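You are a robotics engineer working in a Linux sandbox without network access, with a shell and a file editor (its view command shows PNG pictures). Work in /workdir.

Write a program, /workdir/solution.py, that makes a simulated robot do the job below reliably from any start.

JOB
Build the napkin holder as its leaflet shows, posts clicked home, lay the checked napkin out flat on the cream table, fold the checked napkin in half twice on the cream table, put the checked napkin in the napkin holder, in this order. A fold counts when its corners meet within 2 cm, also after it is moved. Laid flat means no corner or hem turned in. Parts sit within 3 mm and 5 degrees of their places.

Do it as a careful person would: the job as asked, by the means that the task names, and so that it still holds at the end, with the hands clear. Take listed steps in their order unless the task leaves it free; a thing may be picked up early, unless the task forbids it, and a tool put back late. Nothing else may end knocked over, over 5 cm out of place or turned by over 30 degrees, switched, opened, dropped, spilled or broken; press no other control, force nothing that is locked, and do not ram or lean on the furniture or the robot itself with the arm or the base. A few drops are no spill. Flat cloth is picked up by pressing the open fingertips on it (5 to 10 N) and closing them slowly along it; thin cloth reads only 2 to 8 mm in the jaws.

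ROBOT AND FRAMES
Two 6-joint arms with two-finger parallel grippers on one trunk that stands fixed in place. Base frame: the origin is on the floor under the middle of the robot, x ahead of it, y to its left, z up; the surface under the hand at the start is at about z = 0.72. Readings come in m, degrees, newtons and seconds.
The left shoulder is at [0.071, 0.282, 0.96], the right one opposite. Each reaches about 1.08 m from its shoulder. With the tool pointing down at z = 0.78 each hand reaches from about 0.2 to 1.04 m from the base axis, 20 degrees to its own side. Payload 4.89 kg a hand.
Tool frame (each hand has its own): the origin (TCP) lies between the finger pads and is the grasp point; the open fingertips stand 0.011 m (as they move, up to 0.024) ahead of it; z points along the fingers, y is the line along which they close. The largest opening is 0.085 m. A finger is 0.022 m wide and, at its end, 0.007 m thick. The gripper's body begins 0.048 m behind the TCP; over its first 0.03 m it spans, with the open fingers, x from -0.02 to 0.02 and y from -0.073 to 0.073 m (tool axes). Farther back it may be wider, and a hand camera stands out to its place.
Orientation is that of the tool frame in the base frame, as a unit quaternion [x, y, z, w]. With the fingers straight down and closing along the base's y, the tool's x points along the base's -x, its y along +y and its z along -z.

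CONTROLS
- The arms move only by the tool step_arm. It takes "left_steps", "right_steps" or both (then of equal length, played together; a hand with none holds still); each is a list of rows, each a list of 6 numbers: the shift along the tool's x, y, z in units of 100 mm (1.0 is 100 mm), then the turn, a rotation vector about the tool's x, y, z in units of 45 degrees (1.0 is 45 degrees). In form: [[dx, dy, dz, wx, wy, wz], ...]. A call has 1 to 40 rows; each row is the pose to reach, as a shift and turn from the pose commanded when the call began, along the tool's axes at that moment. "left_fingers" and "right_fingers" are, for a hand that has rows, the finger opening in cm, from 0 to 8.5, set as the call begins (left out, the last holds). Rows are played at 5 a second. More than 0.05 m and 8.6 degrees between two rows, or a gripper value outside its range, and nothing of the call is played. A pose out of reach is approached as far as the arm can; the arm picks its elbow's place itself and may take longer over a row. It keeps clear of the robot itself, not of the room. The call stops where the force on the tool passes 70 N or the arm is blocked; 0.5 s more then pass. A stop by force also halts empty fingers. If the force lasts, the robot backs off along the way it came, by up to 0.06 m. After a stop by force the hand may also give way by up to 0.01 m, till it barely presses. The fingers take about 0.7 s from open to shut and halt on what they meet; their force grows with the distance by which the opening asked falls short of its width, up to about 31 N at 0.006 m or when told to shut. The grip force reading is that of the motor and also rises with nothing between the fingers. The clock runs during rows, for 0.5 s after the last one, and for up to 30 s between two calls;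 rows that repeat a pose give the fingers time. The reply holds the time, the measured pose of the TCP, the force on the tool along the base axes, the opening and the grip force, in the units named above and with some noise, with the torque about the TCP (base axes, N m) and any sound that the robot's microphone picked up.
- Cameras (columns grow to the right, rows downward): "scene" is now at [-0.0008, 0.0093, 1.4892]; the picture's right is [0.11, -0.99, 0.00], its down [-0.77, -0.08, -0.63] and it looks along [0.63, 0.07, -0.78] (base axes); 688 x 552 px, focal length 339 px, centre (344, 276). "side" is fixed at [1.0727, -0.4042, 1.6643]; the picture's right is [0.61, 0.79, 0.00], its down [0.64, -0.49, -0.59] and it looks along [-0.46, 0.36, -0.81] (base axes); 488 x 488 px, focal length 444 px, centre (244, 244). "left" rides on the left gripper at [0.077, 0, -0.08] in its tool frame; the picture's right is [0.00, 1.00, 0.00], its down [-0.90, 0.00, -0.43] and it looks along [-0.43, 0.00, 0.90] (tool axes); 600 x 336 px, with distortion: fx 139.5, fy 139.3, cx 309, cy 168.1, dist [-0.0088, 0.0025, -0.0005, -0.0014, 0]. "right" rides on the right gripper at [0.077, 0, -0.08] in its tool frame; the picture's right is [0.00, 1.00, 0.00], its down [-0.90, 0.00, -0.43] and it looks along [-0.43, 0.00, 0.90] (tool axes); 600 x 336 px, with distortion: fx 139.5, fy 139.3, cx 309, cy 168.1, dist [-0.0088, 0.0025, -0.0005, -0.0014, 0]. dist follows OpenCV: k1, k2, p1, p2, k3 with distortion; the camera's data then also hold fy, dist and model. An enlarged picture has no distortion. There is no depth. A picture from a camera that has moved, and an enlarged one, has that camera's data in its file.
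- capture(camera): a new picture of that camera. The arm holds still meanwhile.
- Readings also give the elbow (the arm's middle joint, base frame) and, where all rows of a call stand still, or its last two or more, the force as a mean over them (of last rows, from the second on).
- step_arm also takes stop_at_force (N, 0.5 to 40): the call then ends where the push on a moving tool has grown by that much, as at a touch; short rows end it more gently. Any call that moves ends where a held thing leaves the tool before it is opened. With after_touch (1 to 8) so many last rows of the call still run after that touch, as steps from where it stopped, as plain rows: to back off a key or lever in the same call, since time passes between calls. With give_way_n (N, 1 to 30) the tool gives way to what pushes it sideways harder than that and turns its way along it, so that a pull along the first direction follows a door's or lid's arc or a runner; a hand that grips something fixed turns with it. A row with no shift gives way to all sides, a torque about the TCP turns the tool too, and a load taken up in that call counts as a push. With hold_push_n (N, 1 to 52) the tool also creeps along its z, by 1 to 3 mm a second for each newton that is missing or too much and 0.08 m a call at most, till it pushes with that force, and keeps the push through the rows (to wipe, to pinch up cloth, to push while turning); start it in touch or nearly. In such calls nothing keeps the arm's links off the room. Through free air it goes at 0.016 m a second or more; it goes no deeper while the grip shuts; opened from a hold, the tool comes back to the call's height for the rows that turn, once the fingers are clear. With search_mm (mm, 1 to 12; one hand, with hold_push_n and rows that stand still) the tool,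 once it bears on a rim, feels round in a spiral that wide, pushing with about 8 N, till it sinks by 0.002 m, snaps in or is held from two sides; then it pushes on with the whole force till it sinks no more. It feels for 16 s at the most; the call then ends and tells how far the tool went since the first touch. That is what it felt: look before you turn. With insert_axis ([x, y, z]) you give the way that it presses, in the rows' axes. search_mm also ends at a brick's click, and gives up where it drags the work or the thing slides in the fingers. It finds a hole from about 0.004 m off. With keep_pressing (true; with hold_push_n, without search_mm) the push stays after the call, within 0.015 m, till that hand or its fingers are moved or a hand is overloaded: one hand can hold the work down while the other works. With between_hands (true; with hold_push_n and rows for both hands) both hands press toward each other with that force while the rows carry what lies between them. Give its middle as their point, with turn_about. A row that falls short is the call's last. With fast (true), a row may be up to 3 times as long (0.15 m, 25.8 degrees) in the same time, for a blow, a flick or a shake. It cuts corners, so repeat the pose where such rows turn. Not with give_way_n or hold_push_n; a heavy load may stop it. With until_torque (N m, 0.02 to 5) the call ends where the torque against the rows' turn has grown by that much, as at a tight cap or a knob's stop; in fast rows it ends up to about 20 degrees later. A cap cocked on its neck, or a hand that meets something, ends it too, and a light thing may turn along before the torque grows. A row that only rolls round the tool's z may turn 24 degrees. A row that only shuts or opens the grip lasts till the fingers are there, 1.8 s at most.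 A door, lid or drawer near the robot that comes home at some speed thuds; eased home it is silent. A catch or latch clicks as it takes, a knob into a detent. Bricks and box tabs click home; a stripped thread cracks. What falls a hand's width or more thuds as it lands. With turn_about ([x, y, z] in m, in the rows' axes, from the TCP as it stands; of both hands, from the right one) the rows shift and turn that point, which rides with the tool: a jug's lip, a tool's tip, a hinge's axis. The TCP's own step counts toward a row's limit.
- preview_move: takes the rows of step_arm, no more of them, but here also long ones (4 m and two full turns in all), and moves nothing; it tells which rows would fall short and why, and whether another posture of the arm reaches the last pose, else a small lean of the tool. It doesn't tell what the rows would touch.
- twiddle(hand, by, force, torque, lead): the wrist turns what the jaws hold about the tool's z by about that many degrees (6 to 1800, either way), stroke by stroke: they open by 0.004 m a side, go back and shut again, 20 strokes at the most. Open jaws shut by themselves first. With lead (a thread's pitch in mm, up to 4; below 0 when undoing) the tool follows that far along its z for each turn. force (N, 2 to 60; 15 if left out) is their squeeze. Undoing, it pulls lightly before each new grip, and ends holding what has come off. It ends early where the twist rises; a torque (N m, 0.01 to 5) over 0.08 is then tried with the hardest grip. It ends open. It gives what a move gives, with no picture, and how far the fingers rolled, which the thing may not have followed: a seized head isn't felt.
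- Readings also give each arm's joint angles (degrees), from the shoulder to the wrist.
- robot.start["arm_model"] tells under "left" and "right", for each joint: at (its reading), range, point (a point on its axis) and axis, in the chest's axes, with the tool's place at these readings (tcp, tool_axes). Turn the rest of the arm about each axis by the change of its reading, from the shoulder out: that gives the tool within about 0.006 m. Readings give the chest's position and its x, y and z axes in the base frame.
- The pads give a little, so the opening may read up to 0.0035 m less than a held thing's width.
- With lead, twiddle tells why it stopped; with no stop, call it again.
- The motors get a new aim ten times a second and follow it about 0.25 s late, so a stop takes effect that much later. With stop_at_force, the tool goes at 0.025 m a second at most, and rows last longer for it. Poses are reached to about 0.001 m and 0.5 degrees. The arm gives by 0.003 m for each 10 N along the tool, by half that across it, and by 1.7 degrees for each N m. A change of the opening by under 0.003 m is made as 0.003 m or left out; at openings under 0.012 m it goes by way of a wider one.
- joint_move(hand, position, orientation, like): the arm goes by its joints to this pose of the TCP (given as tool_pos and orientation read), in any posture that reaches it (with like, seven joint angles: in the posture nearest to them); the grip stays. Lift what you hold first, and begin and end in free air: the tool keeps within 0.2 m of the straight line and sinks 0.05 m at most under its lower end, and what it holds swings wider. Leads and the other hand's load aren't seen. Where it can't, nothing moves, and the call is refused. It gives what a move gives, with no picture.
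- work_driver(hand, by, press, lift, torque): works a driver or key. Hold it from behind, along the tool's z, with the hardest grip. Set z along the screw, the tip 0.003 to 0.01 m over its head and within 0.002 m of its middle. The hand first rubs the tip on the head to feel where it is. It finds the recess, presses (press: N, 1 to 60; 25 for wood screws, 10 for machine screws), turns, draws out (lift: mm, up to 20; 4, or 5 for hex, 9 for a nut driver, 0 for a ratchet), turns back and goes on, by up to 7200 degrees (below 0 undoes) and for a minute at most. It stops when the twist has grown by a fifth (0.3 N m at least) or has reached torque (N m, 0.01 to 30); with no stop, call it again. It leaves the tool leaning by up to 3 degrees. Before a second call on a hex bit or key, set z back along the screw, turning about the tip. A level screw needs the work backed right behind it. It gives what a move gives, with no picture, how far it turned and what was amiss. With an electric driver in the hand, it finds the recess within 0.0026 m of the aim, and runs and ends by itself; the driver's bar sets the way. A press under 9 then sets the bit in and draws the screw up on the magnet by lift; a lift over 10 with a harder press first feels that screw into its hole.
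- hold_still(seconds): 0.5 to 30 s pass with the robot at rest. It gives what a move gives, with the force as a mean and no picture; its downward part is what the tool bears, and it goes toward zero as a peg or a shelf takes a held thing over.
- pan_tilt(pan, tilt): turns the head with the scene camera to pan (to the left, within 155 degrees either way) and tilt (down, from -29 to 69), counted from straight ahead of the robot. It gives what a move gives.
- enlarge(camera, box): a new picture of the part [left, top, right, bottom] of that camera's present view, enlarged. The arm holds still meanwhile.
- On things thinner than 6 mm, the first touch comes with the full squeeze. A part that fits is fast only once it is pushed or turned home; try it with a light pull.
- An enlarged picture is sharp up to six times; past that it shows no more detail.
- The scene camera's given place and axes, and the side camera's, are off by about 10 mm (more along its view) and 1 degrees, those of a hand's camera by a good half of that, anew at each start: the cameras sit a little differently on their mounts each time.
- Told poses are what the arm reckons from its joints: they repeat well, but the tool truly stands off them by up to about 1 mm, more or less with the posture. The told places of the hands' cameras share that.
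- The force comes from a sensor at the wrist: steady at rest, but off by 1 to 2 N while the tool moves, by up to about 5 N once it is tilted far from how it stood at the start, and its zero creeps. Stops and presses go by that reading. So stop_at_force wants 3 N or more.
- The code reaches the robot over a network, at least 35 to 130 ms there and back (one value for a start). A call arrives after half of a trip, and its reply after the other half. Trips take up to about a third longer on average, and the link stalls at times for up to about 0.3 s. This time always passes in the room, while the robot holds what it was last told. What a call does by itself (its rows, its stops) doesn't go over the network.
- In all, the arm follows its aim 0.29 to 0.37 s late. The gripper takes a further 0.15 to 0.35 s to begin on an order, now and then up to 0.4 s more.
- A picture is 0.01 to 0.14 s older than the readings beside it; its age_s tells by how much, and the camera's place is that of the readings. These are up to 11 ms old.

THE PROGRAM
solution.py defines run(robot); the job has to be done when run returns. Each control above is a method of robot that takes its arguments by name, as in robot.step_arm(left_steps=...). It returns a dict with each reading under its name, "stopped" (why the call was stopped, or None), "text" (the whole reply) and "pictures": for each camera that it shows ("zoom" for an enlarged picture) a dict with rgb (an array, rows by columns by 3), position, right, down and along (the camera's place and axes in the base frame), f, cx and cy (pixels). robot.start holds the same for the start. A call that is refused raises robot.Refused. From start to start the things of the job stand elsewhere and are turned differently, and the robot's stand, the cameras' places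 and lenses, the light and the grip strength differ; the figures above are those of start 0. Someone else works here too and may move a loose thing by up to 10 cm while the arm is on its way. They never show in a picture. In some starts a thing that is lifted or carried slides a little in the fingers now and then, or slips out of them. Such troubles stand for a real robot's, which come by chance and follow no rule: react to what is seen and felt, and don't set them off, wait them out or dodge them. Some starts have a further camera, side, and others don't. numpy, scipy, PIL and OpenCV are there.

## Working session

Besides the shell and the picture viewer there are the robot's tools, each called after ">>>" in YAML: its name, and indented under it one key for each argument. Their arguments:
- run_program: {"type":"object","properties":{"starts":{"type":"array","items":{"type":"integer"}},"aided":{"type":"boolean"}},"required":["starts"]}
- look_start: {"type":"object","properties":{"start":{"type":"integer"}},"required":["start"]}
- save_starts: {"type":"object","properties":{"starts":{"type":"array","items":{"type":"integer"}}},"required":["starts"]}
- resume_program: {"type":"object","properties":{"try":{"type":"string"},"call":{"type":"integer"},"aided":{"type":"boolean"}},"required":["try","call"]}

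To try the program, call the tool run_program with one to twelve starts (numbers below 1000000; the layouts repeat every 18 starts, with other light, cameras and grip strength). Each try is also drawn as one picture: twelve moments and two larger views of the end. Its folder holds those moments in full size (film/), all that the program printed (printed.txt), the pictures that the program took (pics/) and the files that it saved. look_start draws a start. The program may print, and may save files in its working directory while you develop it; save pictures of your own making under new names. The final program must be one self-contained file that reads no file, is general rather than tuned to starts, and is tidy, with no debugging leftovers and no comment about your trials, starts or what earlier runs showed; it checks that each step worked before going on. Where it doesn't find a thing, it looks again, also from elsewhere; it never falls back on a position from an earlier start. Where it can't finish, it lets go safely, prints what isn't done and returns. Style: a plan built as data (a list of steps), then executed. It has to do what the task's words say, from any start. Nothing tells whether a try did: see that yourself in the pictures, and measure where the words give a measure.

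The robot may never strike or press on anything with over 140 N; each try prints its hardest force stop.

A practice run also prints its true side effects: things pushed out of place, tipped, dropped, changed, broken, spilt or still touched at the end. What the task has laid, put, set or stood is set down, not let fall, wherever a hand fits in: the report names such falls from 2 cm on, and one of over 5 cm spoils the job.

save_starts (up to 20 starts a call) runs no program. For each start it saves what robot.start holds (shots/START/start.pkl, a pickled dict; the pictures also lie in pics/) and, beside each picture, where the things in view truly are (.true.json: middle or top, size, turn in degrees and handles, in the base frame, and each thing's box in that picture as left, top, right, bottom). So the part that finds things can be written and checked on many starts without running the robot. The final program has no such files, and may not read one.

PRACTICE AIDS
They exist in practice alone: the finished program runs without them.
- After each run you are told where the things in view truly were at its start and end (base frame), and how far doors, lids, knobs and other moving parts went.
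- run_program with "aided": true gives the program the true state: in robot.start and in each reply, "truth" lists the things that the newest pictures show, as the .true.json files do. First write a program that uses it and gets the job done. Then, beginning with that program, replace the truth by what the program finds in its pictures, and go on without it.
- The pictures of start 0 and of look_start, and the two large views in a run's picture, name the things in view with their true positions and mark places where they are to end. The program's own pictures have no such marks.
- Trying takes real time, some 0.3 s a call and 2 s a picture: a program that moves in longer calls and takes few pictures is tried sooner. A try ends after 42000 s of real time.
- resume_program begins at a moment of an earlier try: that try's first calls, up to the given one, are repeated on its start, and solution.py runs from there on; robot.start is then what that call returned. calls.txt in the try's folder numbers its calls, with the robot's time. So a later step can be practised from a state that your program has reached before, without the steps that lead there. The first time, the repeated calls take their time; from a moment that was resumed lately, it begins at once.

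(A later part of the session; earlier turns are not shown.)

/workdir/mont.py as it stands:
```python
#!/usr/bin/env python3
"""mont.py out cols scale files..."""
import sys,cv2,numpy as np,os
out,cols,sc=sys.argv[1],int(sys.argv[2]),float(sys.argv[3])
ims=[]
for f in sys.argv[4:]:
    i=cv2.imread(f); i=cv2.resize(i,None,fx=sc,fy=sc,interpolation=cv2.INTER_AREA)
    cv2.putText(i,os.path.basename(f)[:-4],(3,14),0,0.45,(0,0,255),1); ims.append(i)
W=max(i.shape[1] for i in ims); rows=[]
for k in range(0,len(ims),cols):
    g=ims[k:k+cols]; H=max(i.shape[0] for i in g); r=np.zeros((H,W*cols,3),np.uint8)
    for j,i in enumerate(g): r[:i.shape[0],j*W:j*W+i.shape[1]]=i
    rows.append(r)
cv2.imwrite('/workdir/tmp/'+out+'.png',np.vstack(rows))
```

```bash
cd /workdir && cd runs/071_start124 && cat printed.txt | tail -20 && cd ../.. && ./mont.py out 4 0.6 runs/071_start124/s021l_down.jpg runs/071_start124/s025l_loose.jpg runs/071_start124/s037l_at.jpg runs/071_start124/s040l_shut.jpg runs/071_start124/s022r_down.jpg runs/071_start124/s026r_loose.jpg runs/071_start124/s038r_at.jpg runs/071_start124/s041r_shut.jpg runs/071_start124/s044l_hang.jpg runs/071_start124/s047l_in.jpg runs/071_start124/s051l_end.jpg runs/071_start124/s052r_end.jpg
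```

```text
pass
down   [3.6, 2.7] (-3 1 1) (-5 0 2) (-4 -2 2) (12 0 1) [560.  98.] 0.743 17
loose  [21.6, 21.6] (-3 1 1) (-5 0 2) (-4 -2 2) (12 0 1) [560.  97.] 0.746 17
at     [36.3, 35.7] (-3 1 1) (-5 0 2) (-4 -2 2) (12 0 1) [560.  97.] 0.745 17
shut   [4.0, 2.7] (-6 1 1) (-7 4 8) (3 -4 3) (9 -2 1) [562. 102.] 0.747 18
hang   [3.6, 2.7] (-2 3 5) (-7 6 10) (-1 -6 24) (11 -2 16) [ 381. -315.] 0.858 21
in     [3.6, 2.7] (-8 3 13) (-5 6 23) (8 -7 13) (5 -2 13) [ 430. -313.] 0.765 21
end    [21.6, 21.6] (-8 4 13) (-5 6 23) (8 -8 13) (5 -2 13) [ 430. -314.] 0.752 21
```

View /workdir/tmp/out.png

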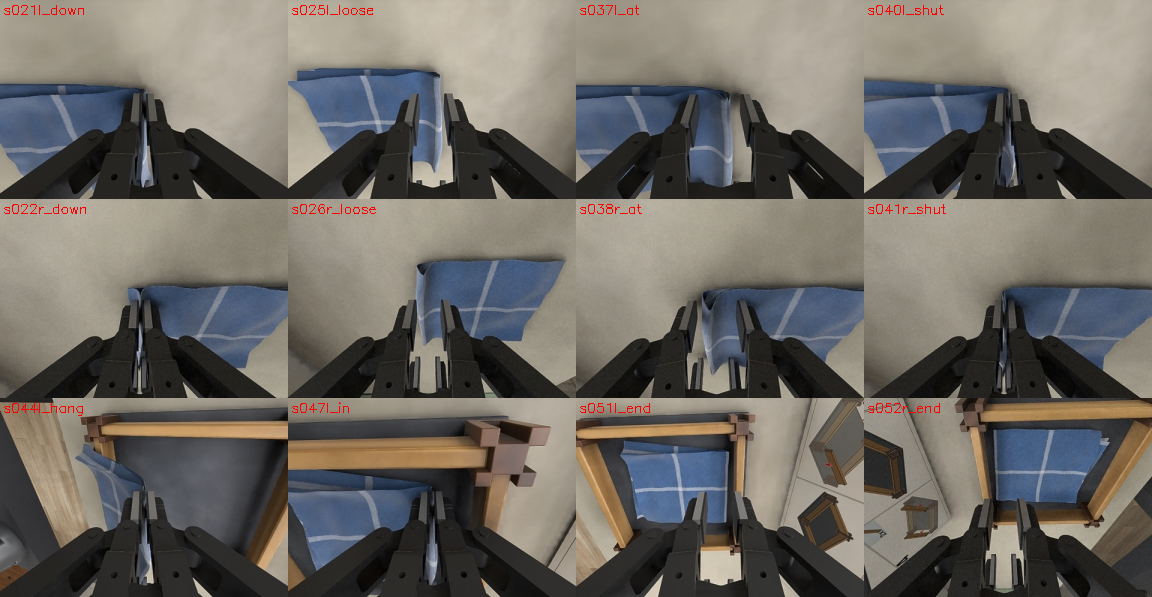

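```bash
cd /workdir && cat src/dev.py | head -140; grep -n ">>" runs/071_start124/log.txt | cut -c1-260 | head -40
```

```text
import os, time, pickle
np.set_printoptions(precision=4, suppress=True, linewidth=150)
START = int(os.getcwd().split('start')[-1].split('_')[0]) if 'start' in os.getcwd() else -1
T0 = time.time()
_call = Rig.call
def _logged(self, name, **k):
    r = _call(self, name, **k)
    self.n = getattr(self, 'n', 0) + 1
    extra = [l for l in r['text'].split('\n') if not l.startswith(('t:', 'left_', 'right_', 'chest', 'head', 'left j', 'right j')) and 'times; it has' not in l]
    with open('log.txt', 'a') as f:
        f.write(f"#{self.n} t={self.state['t']} real={time.time()-T0:.0f} {name} " + str({a: (len(b) if a.endswith('_steps') else b) for a, b in k.items()}) + ''.join(
            f" | {h[0]} {self.state[h+'_tool_pos']} F{self.state[h+'_ft_force']} o={self.state[h+'_opening']} g={self.state[h+'_gripper_force']}" for h in HANDS if h + '_steps' in k) + ' ' + ' / '.join(extra) + '\n')
    return r
Rig.call = _logged
def note(*a):
    with open('log.txt', 'a') as f:
        print('   >>', *a, file=f)
def truth(rig, name):
    return [t for t in rig.state.get('truth', []) if t['name'] == name]
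def snap(rig, cam, p, rad, tag):
    "dev picture about world point p"
    if cam in HANDS:
        c = dict(f=139.5, cx=309, cy=168); d = apply(np.linalg.inv(rig.tool(cam)), p) - vec(.077, 0, -.08)
        v = vec(d[1], d @ vec(-.903, 0, -.43), d @ vec(-.43, 0, .903)); W, H = 600, 336
    else:
        if not hasattr(rig, 'sc') or rig.sc[0] != rig.state['head pan, tilt']:
            rig.sc = rig.state['head pan, tilt'], rig.call('capture', camera='scene')['pictures']['scene']
        c = rig.sc[1]; d = p - c['position']; v = vec(d @ c['right'], d @ c['down'], d @ c['along']); H, W = c['rgb'].shape[:2]
    u = c['cx'] + c['f'] * v[0] / v[2]; w = c['cy'] + c['f'] * v[1] / v[2]; r = c['f'] * rad / v[2]
    rx = min(r * W / H, W / 2); r = min(r, H / 2); u = np.clip(u, rx, W - rx); w = np.clip(w, r, H - r)
    pic = rig.call('enlarge', camera=cam, box=[int(u - rx), int(w - r), int(u + rx), int(w + r)])['pictures']['zoom']
    cv2.imwrite(f's{rig.n:03d}_{tag}.png', pic['rgb'][:, :, ::-1])
    return pic
def dbg(view, tag, *things):
    global DBG
    DBG = globals().get('DBG', 0) + 1
    k = 2 if tag == 'stock' else 1
    im = cv2.resize(view.rgb, None, fx=k, fy=k, interpolation=cv2.INTER_CUBIC)
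    for shape, frame in things:
        for p in visible_edges(view, shape, frame, [t for t in things if t[0] is not shape])[1]:
            cv2.circle(im, (int((p[0] * k + (k - 1) / 2) * 8), int((p[1] * k + (k - 1) / 2) * 8)), 5, (0, 255, 0), -1, cv2.LINE_AA, 3)
    cv2.imwrite(f'd{DBG:03d}_{tag}.jpg', im[:, :, ::-1])
    pickle.dump((dict(rgb=view.rgb, told=view.told, frame=view.frame, f=view.f, centre=view.centre, white=view.white, fingers=[(s.boxes, f) for s, f in view.fingers]), [(s.boxes, f) for s, f in things]), open(f'd{DBG:03d}_{tag}.pkl', 'wb'))
    note('pic', DBG, tag)
LAST = {}
def _px(napkin, p):
    c = napkin.plan.cells(p); return int((napkin.plan.count - c[1]) * 2), int((napkin.plan.count - c[0]) * 2)
def dbg_cloth(bench, view, napkin, whole):
    global DBG
    DBG = globals().get('DBG', 0) + 1
    t = truth(bench.rig, 'checked napkin'); t = t[0] if t else None
    pickle.dump((dict(rgb=view.rgb, told=view.told, frame=view.frame, f=view.f, centre=view.centre, white=view.white, fingers=[(s.boxes, f) for s, f in view.fingers]), []), open(f'd{DBG:03d}_cloth.pkl', 'wb'))
    pickle.dump(dict(truth=t, table=bench.table, holder=bench.holder, spot=bench.spot, trail=bench.trail, back=(bench.back, bench.back_end), middle=None if napkin is None else napkin.middle, call=bench.rig.n, fitted=list(bench.fitted), eyes={h: (e.mount, e.trim, e.white, e.lens.f, e.lens.centre) for h, e in bench.eyes.items()}, more={k: v for k, v in vars(bench).items() if k not in ('rig', 'eyes', 'fitted', 'loose', 'load', 'rounds', 'seen')}), open(f'd{DBG:03d}_state.pk', 'wb'))
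    if napkin is None:
        cv2.imwrite(f'c{DBG:03d}.jpg', view.rgb[:, :, ::-1]); return note('pic', DBG, 'no napkin')
    im = np.nan_to_num(napkin.plan.draw(view, view.rgb.astype(np.float32)))[::-1, ::-1, ::-1].astype(np.uint8)
    im = cv2.resize(im, None, fx=2, fy=2, interpolation=cv2.INTER_CUBIC)
    for p in napkin.rim[::3]: cv2.circle(im, _px(napkin, p), 1, (0, 255, 255), -1)
    sq = napkin.share > 0.6
    if sq: cv2.polylines(im, [np.array([_px(napkin, p) for p in napkin.corners])], True, (0, 160, 0), 1)
    for k, p in enumerate(t['own_corners'] if t else []): cv2.circle(im, _px(napkin, np.array(p)), 5, (0, 0, 255), 2); cv2.putText(im, str(k), _px(napkin, np.array(p) + (0.01, 0, 0)), 0, 0.6, (0, 0, 255), 2)
    _, a, b = napkin.box()
    text = f"#{bench.rig.n} a={napkin.share:.3f} box={norm(a):.3f}x{norm(b):.3f}" + (f" gap={max(g[0] for g in napkin.gaps()):.3f}" if sq else '') + (f" open={t['lies_open']} top={t['top_z']}" if t else '')
    u, v = _px(napkin, napkin.middle); u, v = np.clip(u, 270, 630), np.clip(v, 270, 630)
    LAST.update(im=im, napkin=napkin, name=f'c{DBG:03d}.jpg', crop=(slice(v - 270, v + 270), slice(u - 270, u + 270)))
    cv2.putText(im, text, (u - 268, v + 262), 0, 0.48, (0, 0, 0), 3); cv2.putText(im, text, (u - 268, v + 262), 0, 0.48, (255, 255, 255), 1)
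    cv2.imwrite(LAST['name'], im[LAST['crop']])
    c = np.array(t['own_corners']) if t else None
    note('cloth', DBG, text, '' if whole else 'CUT', '' if t is None else f"d={[round(1000 * norm(c[i] - c[j])) for i, j in ((0, 1), (1, 2), (2, 3), (3, 0), (0, 2), (1, 3))]} z={(1000 * (c[:, 2] - TABLE)).round().astype(int).tolist()}")
def dbg_plan(tag, tools):
    for hand, T in tools.items():
        p = apply(T, UP * 0.02); y = T[:3, 1] * (0.008 if tag == 'sweep' else 0.028)
        if LAST and LAST['napkin'] is not None:
            cv2.line(LAST['im'], _px(LAST['napkin'], p - y), _px(LAST['napkin'], p + y), (255, 0, 255) if hand == 'left' else (0, 255, 0), 3)
            cv2.imwrite(LAST['name'], LAST['im'][LAST['crop']])
    note(tag, [(h[0], T[:2, 3].round(3).tolist(), round(swing_and_yaw(T[:3, :3])[1]), round(np.degrees(np.arccos(min(1, -T[2, 2]))))) for h, T in tools.items()])
def dbg_map(free):
    cv2.imwrite('map.png', cv2.resize(free[::-1, ::-1].astype(np.uint8) * 255, None, fx=2, fy=2, interpolation=cv2.INTER_NEAREST))
def dbg_hands(bench, tag, hands, box=(195, 90, 425, 280)):
    if not DETAIL: return
    for h in hands:
        pic = bench.rig.call('enlarge', camera=h, box=list(box))['pictures']['zoom']
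        cv2.imwrite(f's{bench.rig.n:03d}{h[0]}_{tag}.jpg', pic['rgb'][:, 60:-60, ::-1])
        t = truth(bench.rig, 'checked napkin')
        if t:
            c = np.array(t[0]['own_corners']); k = apply(np.linalg.inv(bench.rig.tool(h)), c) * 1000
            note(tag, 'o', bench.rig.opening(h), ((c - (0, 0, TABLE)) * 1000).round().astype(int).tolist(), 'd', [round(1000 * norm(c[i] - c[j])) for i, j in ((0, 1), (1, 2), (2, 3), (3, 0), (0, 2), (1, 3))], 'tool', k[np.linalg.norm(k, axis=1) < 50].round().astype(int).tolist())
DETAIL = True
def dbg_cap():
    if time.time() - T0 > CAP: raise TimeUp()
class TimeUp(Exception): pass

CAP = 3600
def dbg_hang(bench):
    if not DETAIL: return
    rig = bench.rig; p = (rig.place('left') + rig.place('right')) / 2 - UP * 0.17
    if 'side' in rig.robot.start['pictures']:
        c = rig.robot.start['pictures']['side']; d = p - c['position']; v = vec(d @ c['right'], d @ c['down'], d @ c['along'])
        r = c['f'] * 0.3 / v[2]; u, w = (np.clip(c[k] + c['f'] * v[i] / v[2], r, 488 - r) for i, k in enumerate(('cx', 'cy')))
        pic = rig.call('enlarge', camera='side', box=[int(u - r), int(w - r), int(u + r), int(w + r)])['pictures']['zoom']
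        cv2.imwrite(f's{rig.n:03d}s_hang.jpg', pic['rgb'][:, :, ::-1])
    try: snap(rig, 'scene', p, 0.25, 'hang')
    except Exception as e: note('snap', e)
RNG = np.random.default_rng(START + 1)
def variant(name, options):
    choice = options[RNG.integers(len(options))]
    note('variant', name, choice)
    return choice
def dbg_round(plan):
    dbg_plan('round', plan.tools)
    grasp, L = plan.grasp, plan.landing
    note('plan', {CONE: 'cone', TRIANGLE: 'tri', SQUARE: 'sq'}[grasp.shape], round(plan.cost, 2), round(grasp.cost, 2), '', 'scrape' * L.scraped, ''.join('d' if norm(h.drag) else 'b' for h in grasp.holds.values()), 'push', 6, 'spin', round(plan.spin), 'way', round(heading(L.way)), 'run', round(L.run - grasp.shape.length / 2, 2), L.centre[:2])
AGAIN = True
def dbg_again():
    note('FINISHED', round(time.time() - T0))
    if AGAIN and time.time() - T0 < CAP - 500: raise Spoilt('once more')
def dbg_even(bench, napkin, holds):
    if not DETAIL or len(bench.hems) > 1: return
    out = []
    for h, hold in holds.items():
        view = bench.eyes[h].look(area(hold.point, 0.1, 0)); p = at_height(fingertips(bench, h), TABLE + 0.003); inw = unit(at_height(napkin.middle - p, 0))
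        d = [stripe_offset(view, p + hold.across * s * (CHECK - hold.bite / 2), hold.across * s, inw * 0.012) for s in (1, -1)]
        out.append([None if x is None else round(1000 * x, 1) for x in d])
    note('even', out, 'across', hold.across[:2].round(2))
def dbg_parallax(bench, napkin):
    if not DETAIL: return
    global DBG
    for y in (0.2, -0.2):
        m = at_height(napkin.middle, TABLE); look_down(bench, m + LEFT * y, 0.42)
        h = min(HANDS, key=lambda h: norm(bench.rig.place(h) - m - LEFT * y)); view = bench.eyes[h].look(area(m, 0.22, 0)); DBG += 1
        pickle.dump((dict(rgb=view.rgb, told=view.told, frame=view.frame, f=view.f, centre=view.centre, white=view.white, fingers=[(s.boxes, f) for s, f in view.fingers]), []), open(f'd{DBG:03d}_par.pkl', 'wb'))

def _safe(f):
    def g(*a, **k):
        try: return f(*a, **k)
        except Exception as e: note('DEBUGFAIL', f.__name__, repr(e)[:150])
    return g
dbg_even, dbg_parallax, dbg, dbg_cloth, dbg_plan, dbg_hands, dbg_hang, dbg_round, dbg_map = map(_safe, (dbg_even, dbg_parallax, dbg, dbg_cloth, dbg_plan, dbg_hands, dbg_hang, dbg_round, dbg_map))
1:   >> fold [('l', [0.645, 0.224], -90, 0), ('r', [0.645, 0.101], 90, 15)]
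2:   >> plan 1.02 spin 0 way 0
5:   >> unmoved 0 48
7:   >> centred left -0.001608003239121032 0.43
9:   >> centred right -0.00398327157110329 0.43
16:   >> pinch [(0.0036, 30.9), (0.0027, 30.5)]
19:   >> even [[5.7, 11.2], [1.6, 8.1]] across [1. 0.]
21:   >> shut o 0.0036 [[798, 83, 2], [495, 87, 1], [496, 87, 2], [791, 83, 3]] d [303, 1, 295, 7, 302, 296] tool []
23:   >> shut o 0.0027 [[798, 83, 2], [495, 87, 1], [496, 87, 2], [791, 83, 3]] d [303, 1, 295, 7, 302, 296] tool []
26:   >> span 0.117 0.118
28:   >> hang o 0.0036 [[653, 86, 34], [645, 85, 38], [631, 85, 41], [662, 88, 43]] d [9, 14, 31, 13, 23, 18] tool []
30:   >> hang o 0.0027 [[652, 86, 34], [643, 85, 38], [629, 86, 41], [661, 88, 43]] d [10, 14, 32, 13, 24, 19] tool []
33:   >> down o 0.0036 [[557, 99, 1], [555, 98, 2], [556, 96, 2], [572, 98, 1]] d [2, 2, 16, 15, 3, 17] tool []
35:   >> down o 0.0036 [[557, 99, 1], [555, 98, 2], [556, 96, 2], [572, 98, 1]] d [2, 2, 16, 15, 3, 17] tool []
37:   >> down o 0.0027 [[557, 99, 1], [555, 98, 2], [556, 96, 2], [572, 98, 1]] d [2, 2, 16, 15, 3, 17] tool []
41:   >> loose o 0.0216 [[557, 98, 1], [555, 97, 2], [556, 95, 2], [572, 97, 1]] d [2, 2, 16, 15, 3, 17] tool []
43:   >> loose o 0.0216 [[557, 98, 1], [555, 97, 2], [556, 95, 2], [572, 97, 1]] d [2, 2, 16, 15, 3, 17] tool []
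49:   >> cloth 1 #31 a=0.242 box=0.172x0.159 open=0.23 top=0.746  d=[2, 2, 16, 15, 3, 17] z=[1, 2, 2, 1]
56:   >> at o 0.0363 [[557, 98, 1], [555, 97, 2], [556, 95, 2], [572, 97, 1]] d [2, 2, 16, 15, 3, 17] tool []
58:   >> at o 0.0357 [[557, 98, 1], [555, 97, 2], [556, 95, 2], [572, 97, 1]] d [2, 2, 16, 15, 3, 17] tool []
61:   >> shut o 0.004 [[556, 103, 1], [555, 106, 8], [565, 98, 3], [571, 100, 1]] d [8, 14, 7, 15, 10, 18] tool []
63:   >> shut o 0.0027 [[556, 103, 1], [555, 106, 8], [565, 98, 3], [571, 100, 1]] d [8, 14, 7, 15, 10, 18] tool []
67:   >> hang o 0.0036 [[379, -312, 5], [374, -309, 10], [380, -321, 24], [392, -317, 16]] d [8, 19, 15, 18, 21, 21] tool []
69:   >> hang o 0.0027 [[379, -312, 5], [374, -309, 10], [380, -321, 24], [392, -317, 16]] d [8, 19, 15, 18, 21, 21] tool []
72:   >> in o 0.0036 [[422, -310, 13], [425, -307, 23], [438, -320, 13], [435, -315, 13]] d [11, 21, 6, 14, 19, 16] tool []
74:   >> in o 0.0027 [[422, -310, 13], [425, -307, 23], [438, -320, 13], [435, -315, 13]] d [11, 21, 6, 14, 19, 16] tool []
78:   >> end o 0.0216 [[422, -310, 13], [425, -308, 23], [438, -321, 13], [435, -315, 13]] d [11, 21, 7, 14, 19, 16] tool []
80:   >> end o 0.0216 [[422, -310, 13], [425, -308, 23], [438, -321, 13], [435, -315, 13]] d [11, 21, 7, 14, 19, 16] tool []
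```

```bash
cd /workdir; cat tmp/fs.py; python3 tmp/fs.py 065 | cut -c1-200 | head -90
```

```text
"corner places through fold 2 and stow, relative to the held line; layers ordered"
import sys,re,glob,numpy as np,pickle
for run in sys.argv[1:]:
  for d in sorted(glob.glob(f'runs/{run}*')):
    on=False; P={}; seen=set()
    for l in open(d+'/log.txt'):
        if l.startswith('#'):
            for h,v in re.findall(r'\| ([lr]) (\[[^\]]*\])',l): P[h]=np.array(eval(v))
            n=l.split()[0]; continue
        l=l[6:].strip()
        if l.startswith('STEP'):
            on=re.search('half again|put the',l); seen=set()
            if on: print(d[5:],on[0])
        if not on: continue
        m=re.match(r'(\w+) o \S+ (\[\[.*?\]\])',l)
        if m and m[1] not in seen and m[1]!='tent': seen.add(m[1]); tag=m[1]; c=np.array(eval(m[2]))
        elif l.startswith('cloth'):
            k=int(l.split()[1]); t=pickle.load(open(f'{d}/d{k:03d}_state.pk','rb'))['truth']; tag=f'c{k}'; c=(np.array(t['own_corners'])-(0,0,.72))*1000
        else: continue
        if np.ptp(c[:,:2],axis=0).max()>200: o=c.mean(0)*(1,1,0)
        elif tag[0]=='c': o=c.mean(0)*(1,1,0)
        else: o=(P['l']+P['r'])*500*(1,1,0)
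        print(f'   {tag:5s}{n:5s}',' '.join('(%4d %4d %3d)'%tuple(np.round(x-o)) for x in c))
065_start120 half again
   shut #500  (-146    2   1) (-136   -4  10) ( 136   -2   7) ( 146    4   1)
   hang #504  (   0  -50  28) ( -13  -67  44) (   9  -66  42) (   7  -55  30)
   down #507  (-156  -52   4) (-141  -66  18) (-131  -62   1) (-153  -46   4)
   c79  #513  ( -10    4   3) (   4   -9  19) (  14   -5   1) (  -8   10   4)
065_start120 put the
   c84  #551  ( -10    4   3) (   4   -9  19) (  14   -5   1) (  -8   10   4)
   shut #562  (-154  -55   3) (-141  -69  19) (-131  -65   1) (-151  -49   3)
   hang #566  (-102  -60   4) (-114  -72  23) ( -96  -72  16) (-102  -58   2)
   in   #569  (-152  -59  17) (-137  -71  31) (-138  -71  13) (-153  -59  16)
   c85  #576  (  -7    6  17) (   8   -6  31) (   7   -6  13) (  -7    6  16)
065_start122 half again
   shut #647  ( 137    1   1) (-135    4   1) (-144   -5   8) ( 142    0   1)
   hang #651  (   8   71  46) (  -5   63  42) (   0   38  17) (   7   65  39)
   down #654  (-133   67   7) (-144   63   2) (-167   32   8) (-142   49   5)
   c82  #660  (  14   13   6) (   3    9   1) ( -21  -19   8) (   5   -4   5)
065_start122 put the
   c85  #679  (  14   13   6) (   3    9   1) ( -21  -19   8) (   5   -4   5)
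   shut #693  (-125   77   5) (-124   82   1) (-154   50   6) (-133   60   4)
   hang #697  (-105   86  24) (-103   80  27) (-119   56   1) (-112   74  23)
   in   #700  (-125   91  18) (-124   83  15) (-154   64  22) (-129   79  23)
   c86  #707  (   8   12  18) (  10    4  15) ( -22  -16  22) (   4    0  23)
065_start124 half again
   shut #582  ( 144    2   2) (-139   -1   2) (-139   -1   3) ( 135   -1   3)
   hang #586  (   7  -62  20) (  -2  -73  41) ( -11  -74  43) (  13  -71  41)
   down #589  (-158  -50   1) (-144  -65   2) (-143  -67   2) (-135  -65   1)
   c100 #595  ( -14   12   1) (   1   -3   2) (   2   -5   3) (  10   -3   1)
065_start124 put the
   c102 #601  ( -14   12   1) (   1   -3   2) (   2   -5   3) (  10   -3   1)
   shut #612  (-158  -49   1) (-143  -65   2) (-142  -66   3) (-135  -64   1)
   hang #616  (-115  -65   1) (-107  -76  18) (-106  -81  21) ( -99  -77   9)
   in   #619  (-157  -63  13) (-139  -75  16) (-138  -77  16) (-143  -77  13)
   c103 #626  ( -13   10  13) (   5   -2  15) (   7   -4  16) (   2   -4  13)
065_start126 half again
   shut #637  ( 138    6   7) (-136   -4  12) (-138   -8   1) ( 136    7   1)
   hang #641  (  20  -79  38) ( -20  -86  41) (  14  -83  14) (   8  -77  39)
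   down #644  (-135  -87   1) (-139  -95  18) (-164  -87   1) (-141  -77   7)
   c82  #650  (  10   -1   1) (   5   -8  19) ( -19   -1   1) (   3    9   7)
065_start126 put the
   c85  #671  (  10   -1   1) (   5   -8  19) ( -19   -1   1) (   3    9   7)
   shut #682  (-121  -71   1) (-123  -78  19) (-148  -69   1) (-126  -60   8)
   hang #685  (-101  -47  12) (-113  -65  34) (-115   48   1) (-122   20   2)
   in   #688  (-144  -47  13) (-130  -69  24) (-160   50  56) (-162   21  22)
   c86  #695  (   6  -35  13) (  18  -58  23) ( -11   61  55) ( -14   32  22)
065_start127 half again
   c84  #512  (-163  -17   1) ( 164   12   2) ( 165   21   1) (-167  -16   1)
   shut #529  (-134   -9   2) ( 136    7   2) ( 140   14   1) (-140  -12   1)
   hang #533  (   2  -78  48) (  12  -84  42) (   3  -78  36) (   3  -84  40)
   down #536  (-141  -76   4) (-136  -81   1) (-145  -74   2) (-146  -80   3)
   c85  #542  (   2    1   4) (   6   -3   1) (  -4    4   2) (  -4   -2   3)
065_start127 put the
   c90  #580  (   2    1   4) (   6   -3   1) (  -4    4   2) (  -4   -2   3)
   shut #591  (-137  -74   2) (-143  -73   1) (-152  -65   2) (-153  -70   3)
   hang #595  ( -96  -74  21) ( -97  -70  -2) (-109  -68  -1) (-109  -69   0)
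   in   #598  (-133  -83  13) (-153  -72  13) (-155  -70  14) (-155  -71  15)
   c91  #605  (  16   -9  13) (  -4    2  13) (  -6    4  14) (  -6    3  15)
065_start128 half again
   c80  #508  (-168   -5  10) (-162   -5   1) ( 170    5  10) ( 160    4  15)
   shut #526  (-143   -4   9) (-139   -5   2) ( 146    6  10) ( 136    3  15)
   hang #530  ( -24   78  42) ( -13   76  39) (   2   64  26) (  17   79  48)
   down #533  (-147   75  16) (-147   72   9) (-157   61   1) (-138   75   3)
   c81  #539  (   0    4  16) (   0    1   9) ( -10  -10   1) (   9    4   3)
065_start128 put the
   c84  #560  (   0    4  16) (   0    1   9) ( -10  -10   1) (   9    4   3)
   shut #574  (-143   70  16) (-145   67   9) (-158   55   1) (-142   68   3)
   hang #578  (-111   84  23) (-108   72  13) (-107   55 -14) ( -96   62  -3)
   in   #581  (-135   85  23) (-140   74  19) (-162   55  27) (-153   62  14)
   c85  #588  (  12   16  23) (   8    5  19) ( -14  -14  27) (  -6   -7  14)
065_start129 half again
   shut #518  ( 137   -5   1) (-126   15   1) (-142   -2   1) ( 131   -9   2)
   hang #522  (  -5  -74  37) (   1  -60  55) (  -4  -78  42) (   5  -78  41)
   down #525  (-144  -73   2) (-130  -58   3) (-145  -79   2) (-138  -77   1)
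   c93  #531  (  -4   -1   2) (   9   13   3) (  -6   -7   2) (   2   -5   2)
065_start129 put the
   c96  #552  (  -4   -1   2) (   9   13   3) (  -6   -7   2) (   2   -5   2)
   shut #563  (-144  -68   2) (-127  -55   3) (-139  -76   2) (-138  -72   1)
   hang #566  (-114  -67   2) ( -97  -54  25) (-102  -79  16) (-107  -68   1)
   in   #569  (-154  -71  19) (-126  -57  15) (-138  -82  13) (-152  -72  18)
   c97  #576  ( -11    0  18) (  17   13  15) (   4  -12  13) (  -9   -2  18)
065_start130 half again
   shut #432  (-144  -15   1) ( 141   10   1) ( 138    3   3) (-136    3   3)
   hang #436  (   1   61  25) (   4   77  40) (  11   70  44) (  -5   77  43)
   down #439  (-161   57   1) (-140   74   2) (-133   70   1) (-145   73   4)
   c82  #445  ( -16  -12   1) (   5    5   2) (  12    2   1) (  -1    5   4)
065_start130 put the
   c85  #466  ( -16  -12   1) (   5    5   2) (  12    2   1) (  -1    5   4)
   shut #480  (-158   64   1) (-144   78   2) (-138   75   1) (-125   89   3)
   hang #484  (-107   67   1) (-110   83   1) (-102   79   1) (-104   87  27)
   in   #487  (-153   71  17) (-154   86  17) (-150   83  13) (-124   91  14)
   c86  #494  (  -8  -12  17) (  -8    3  17) (  -4    0  13) (  21    9  16)
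```

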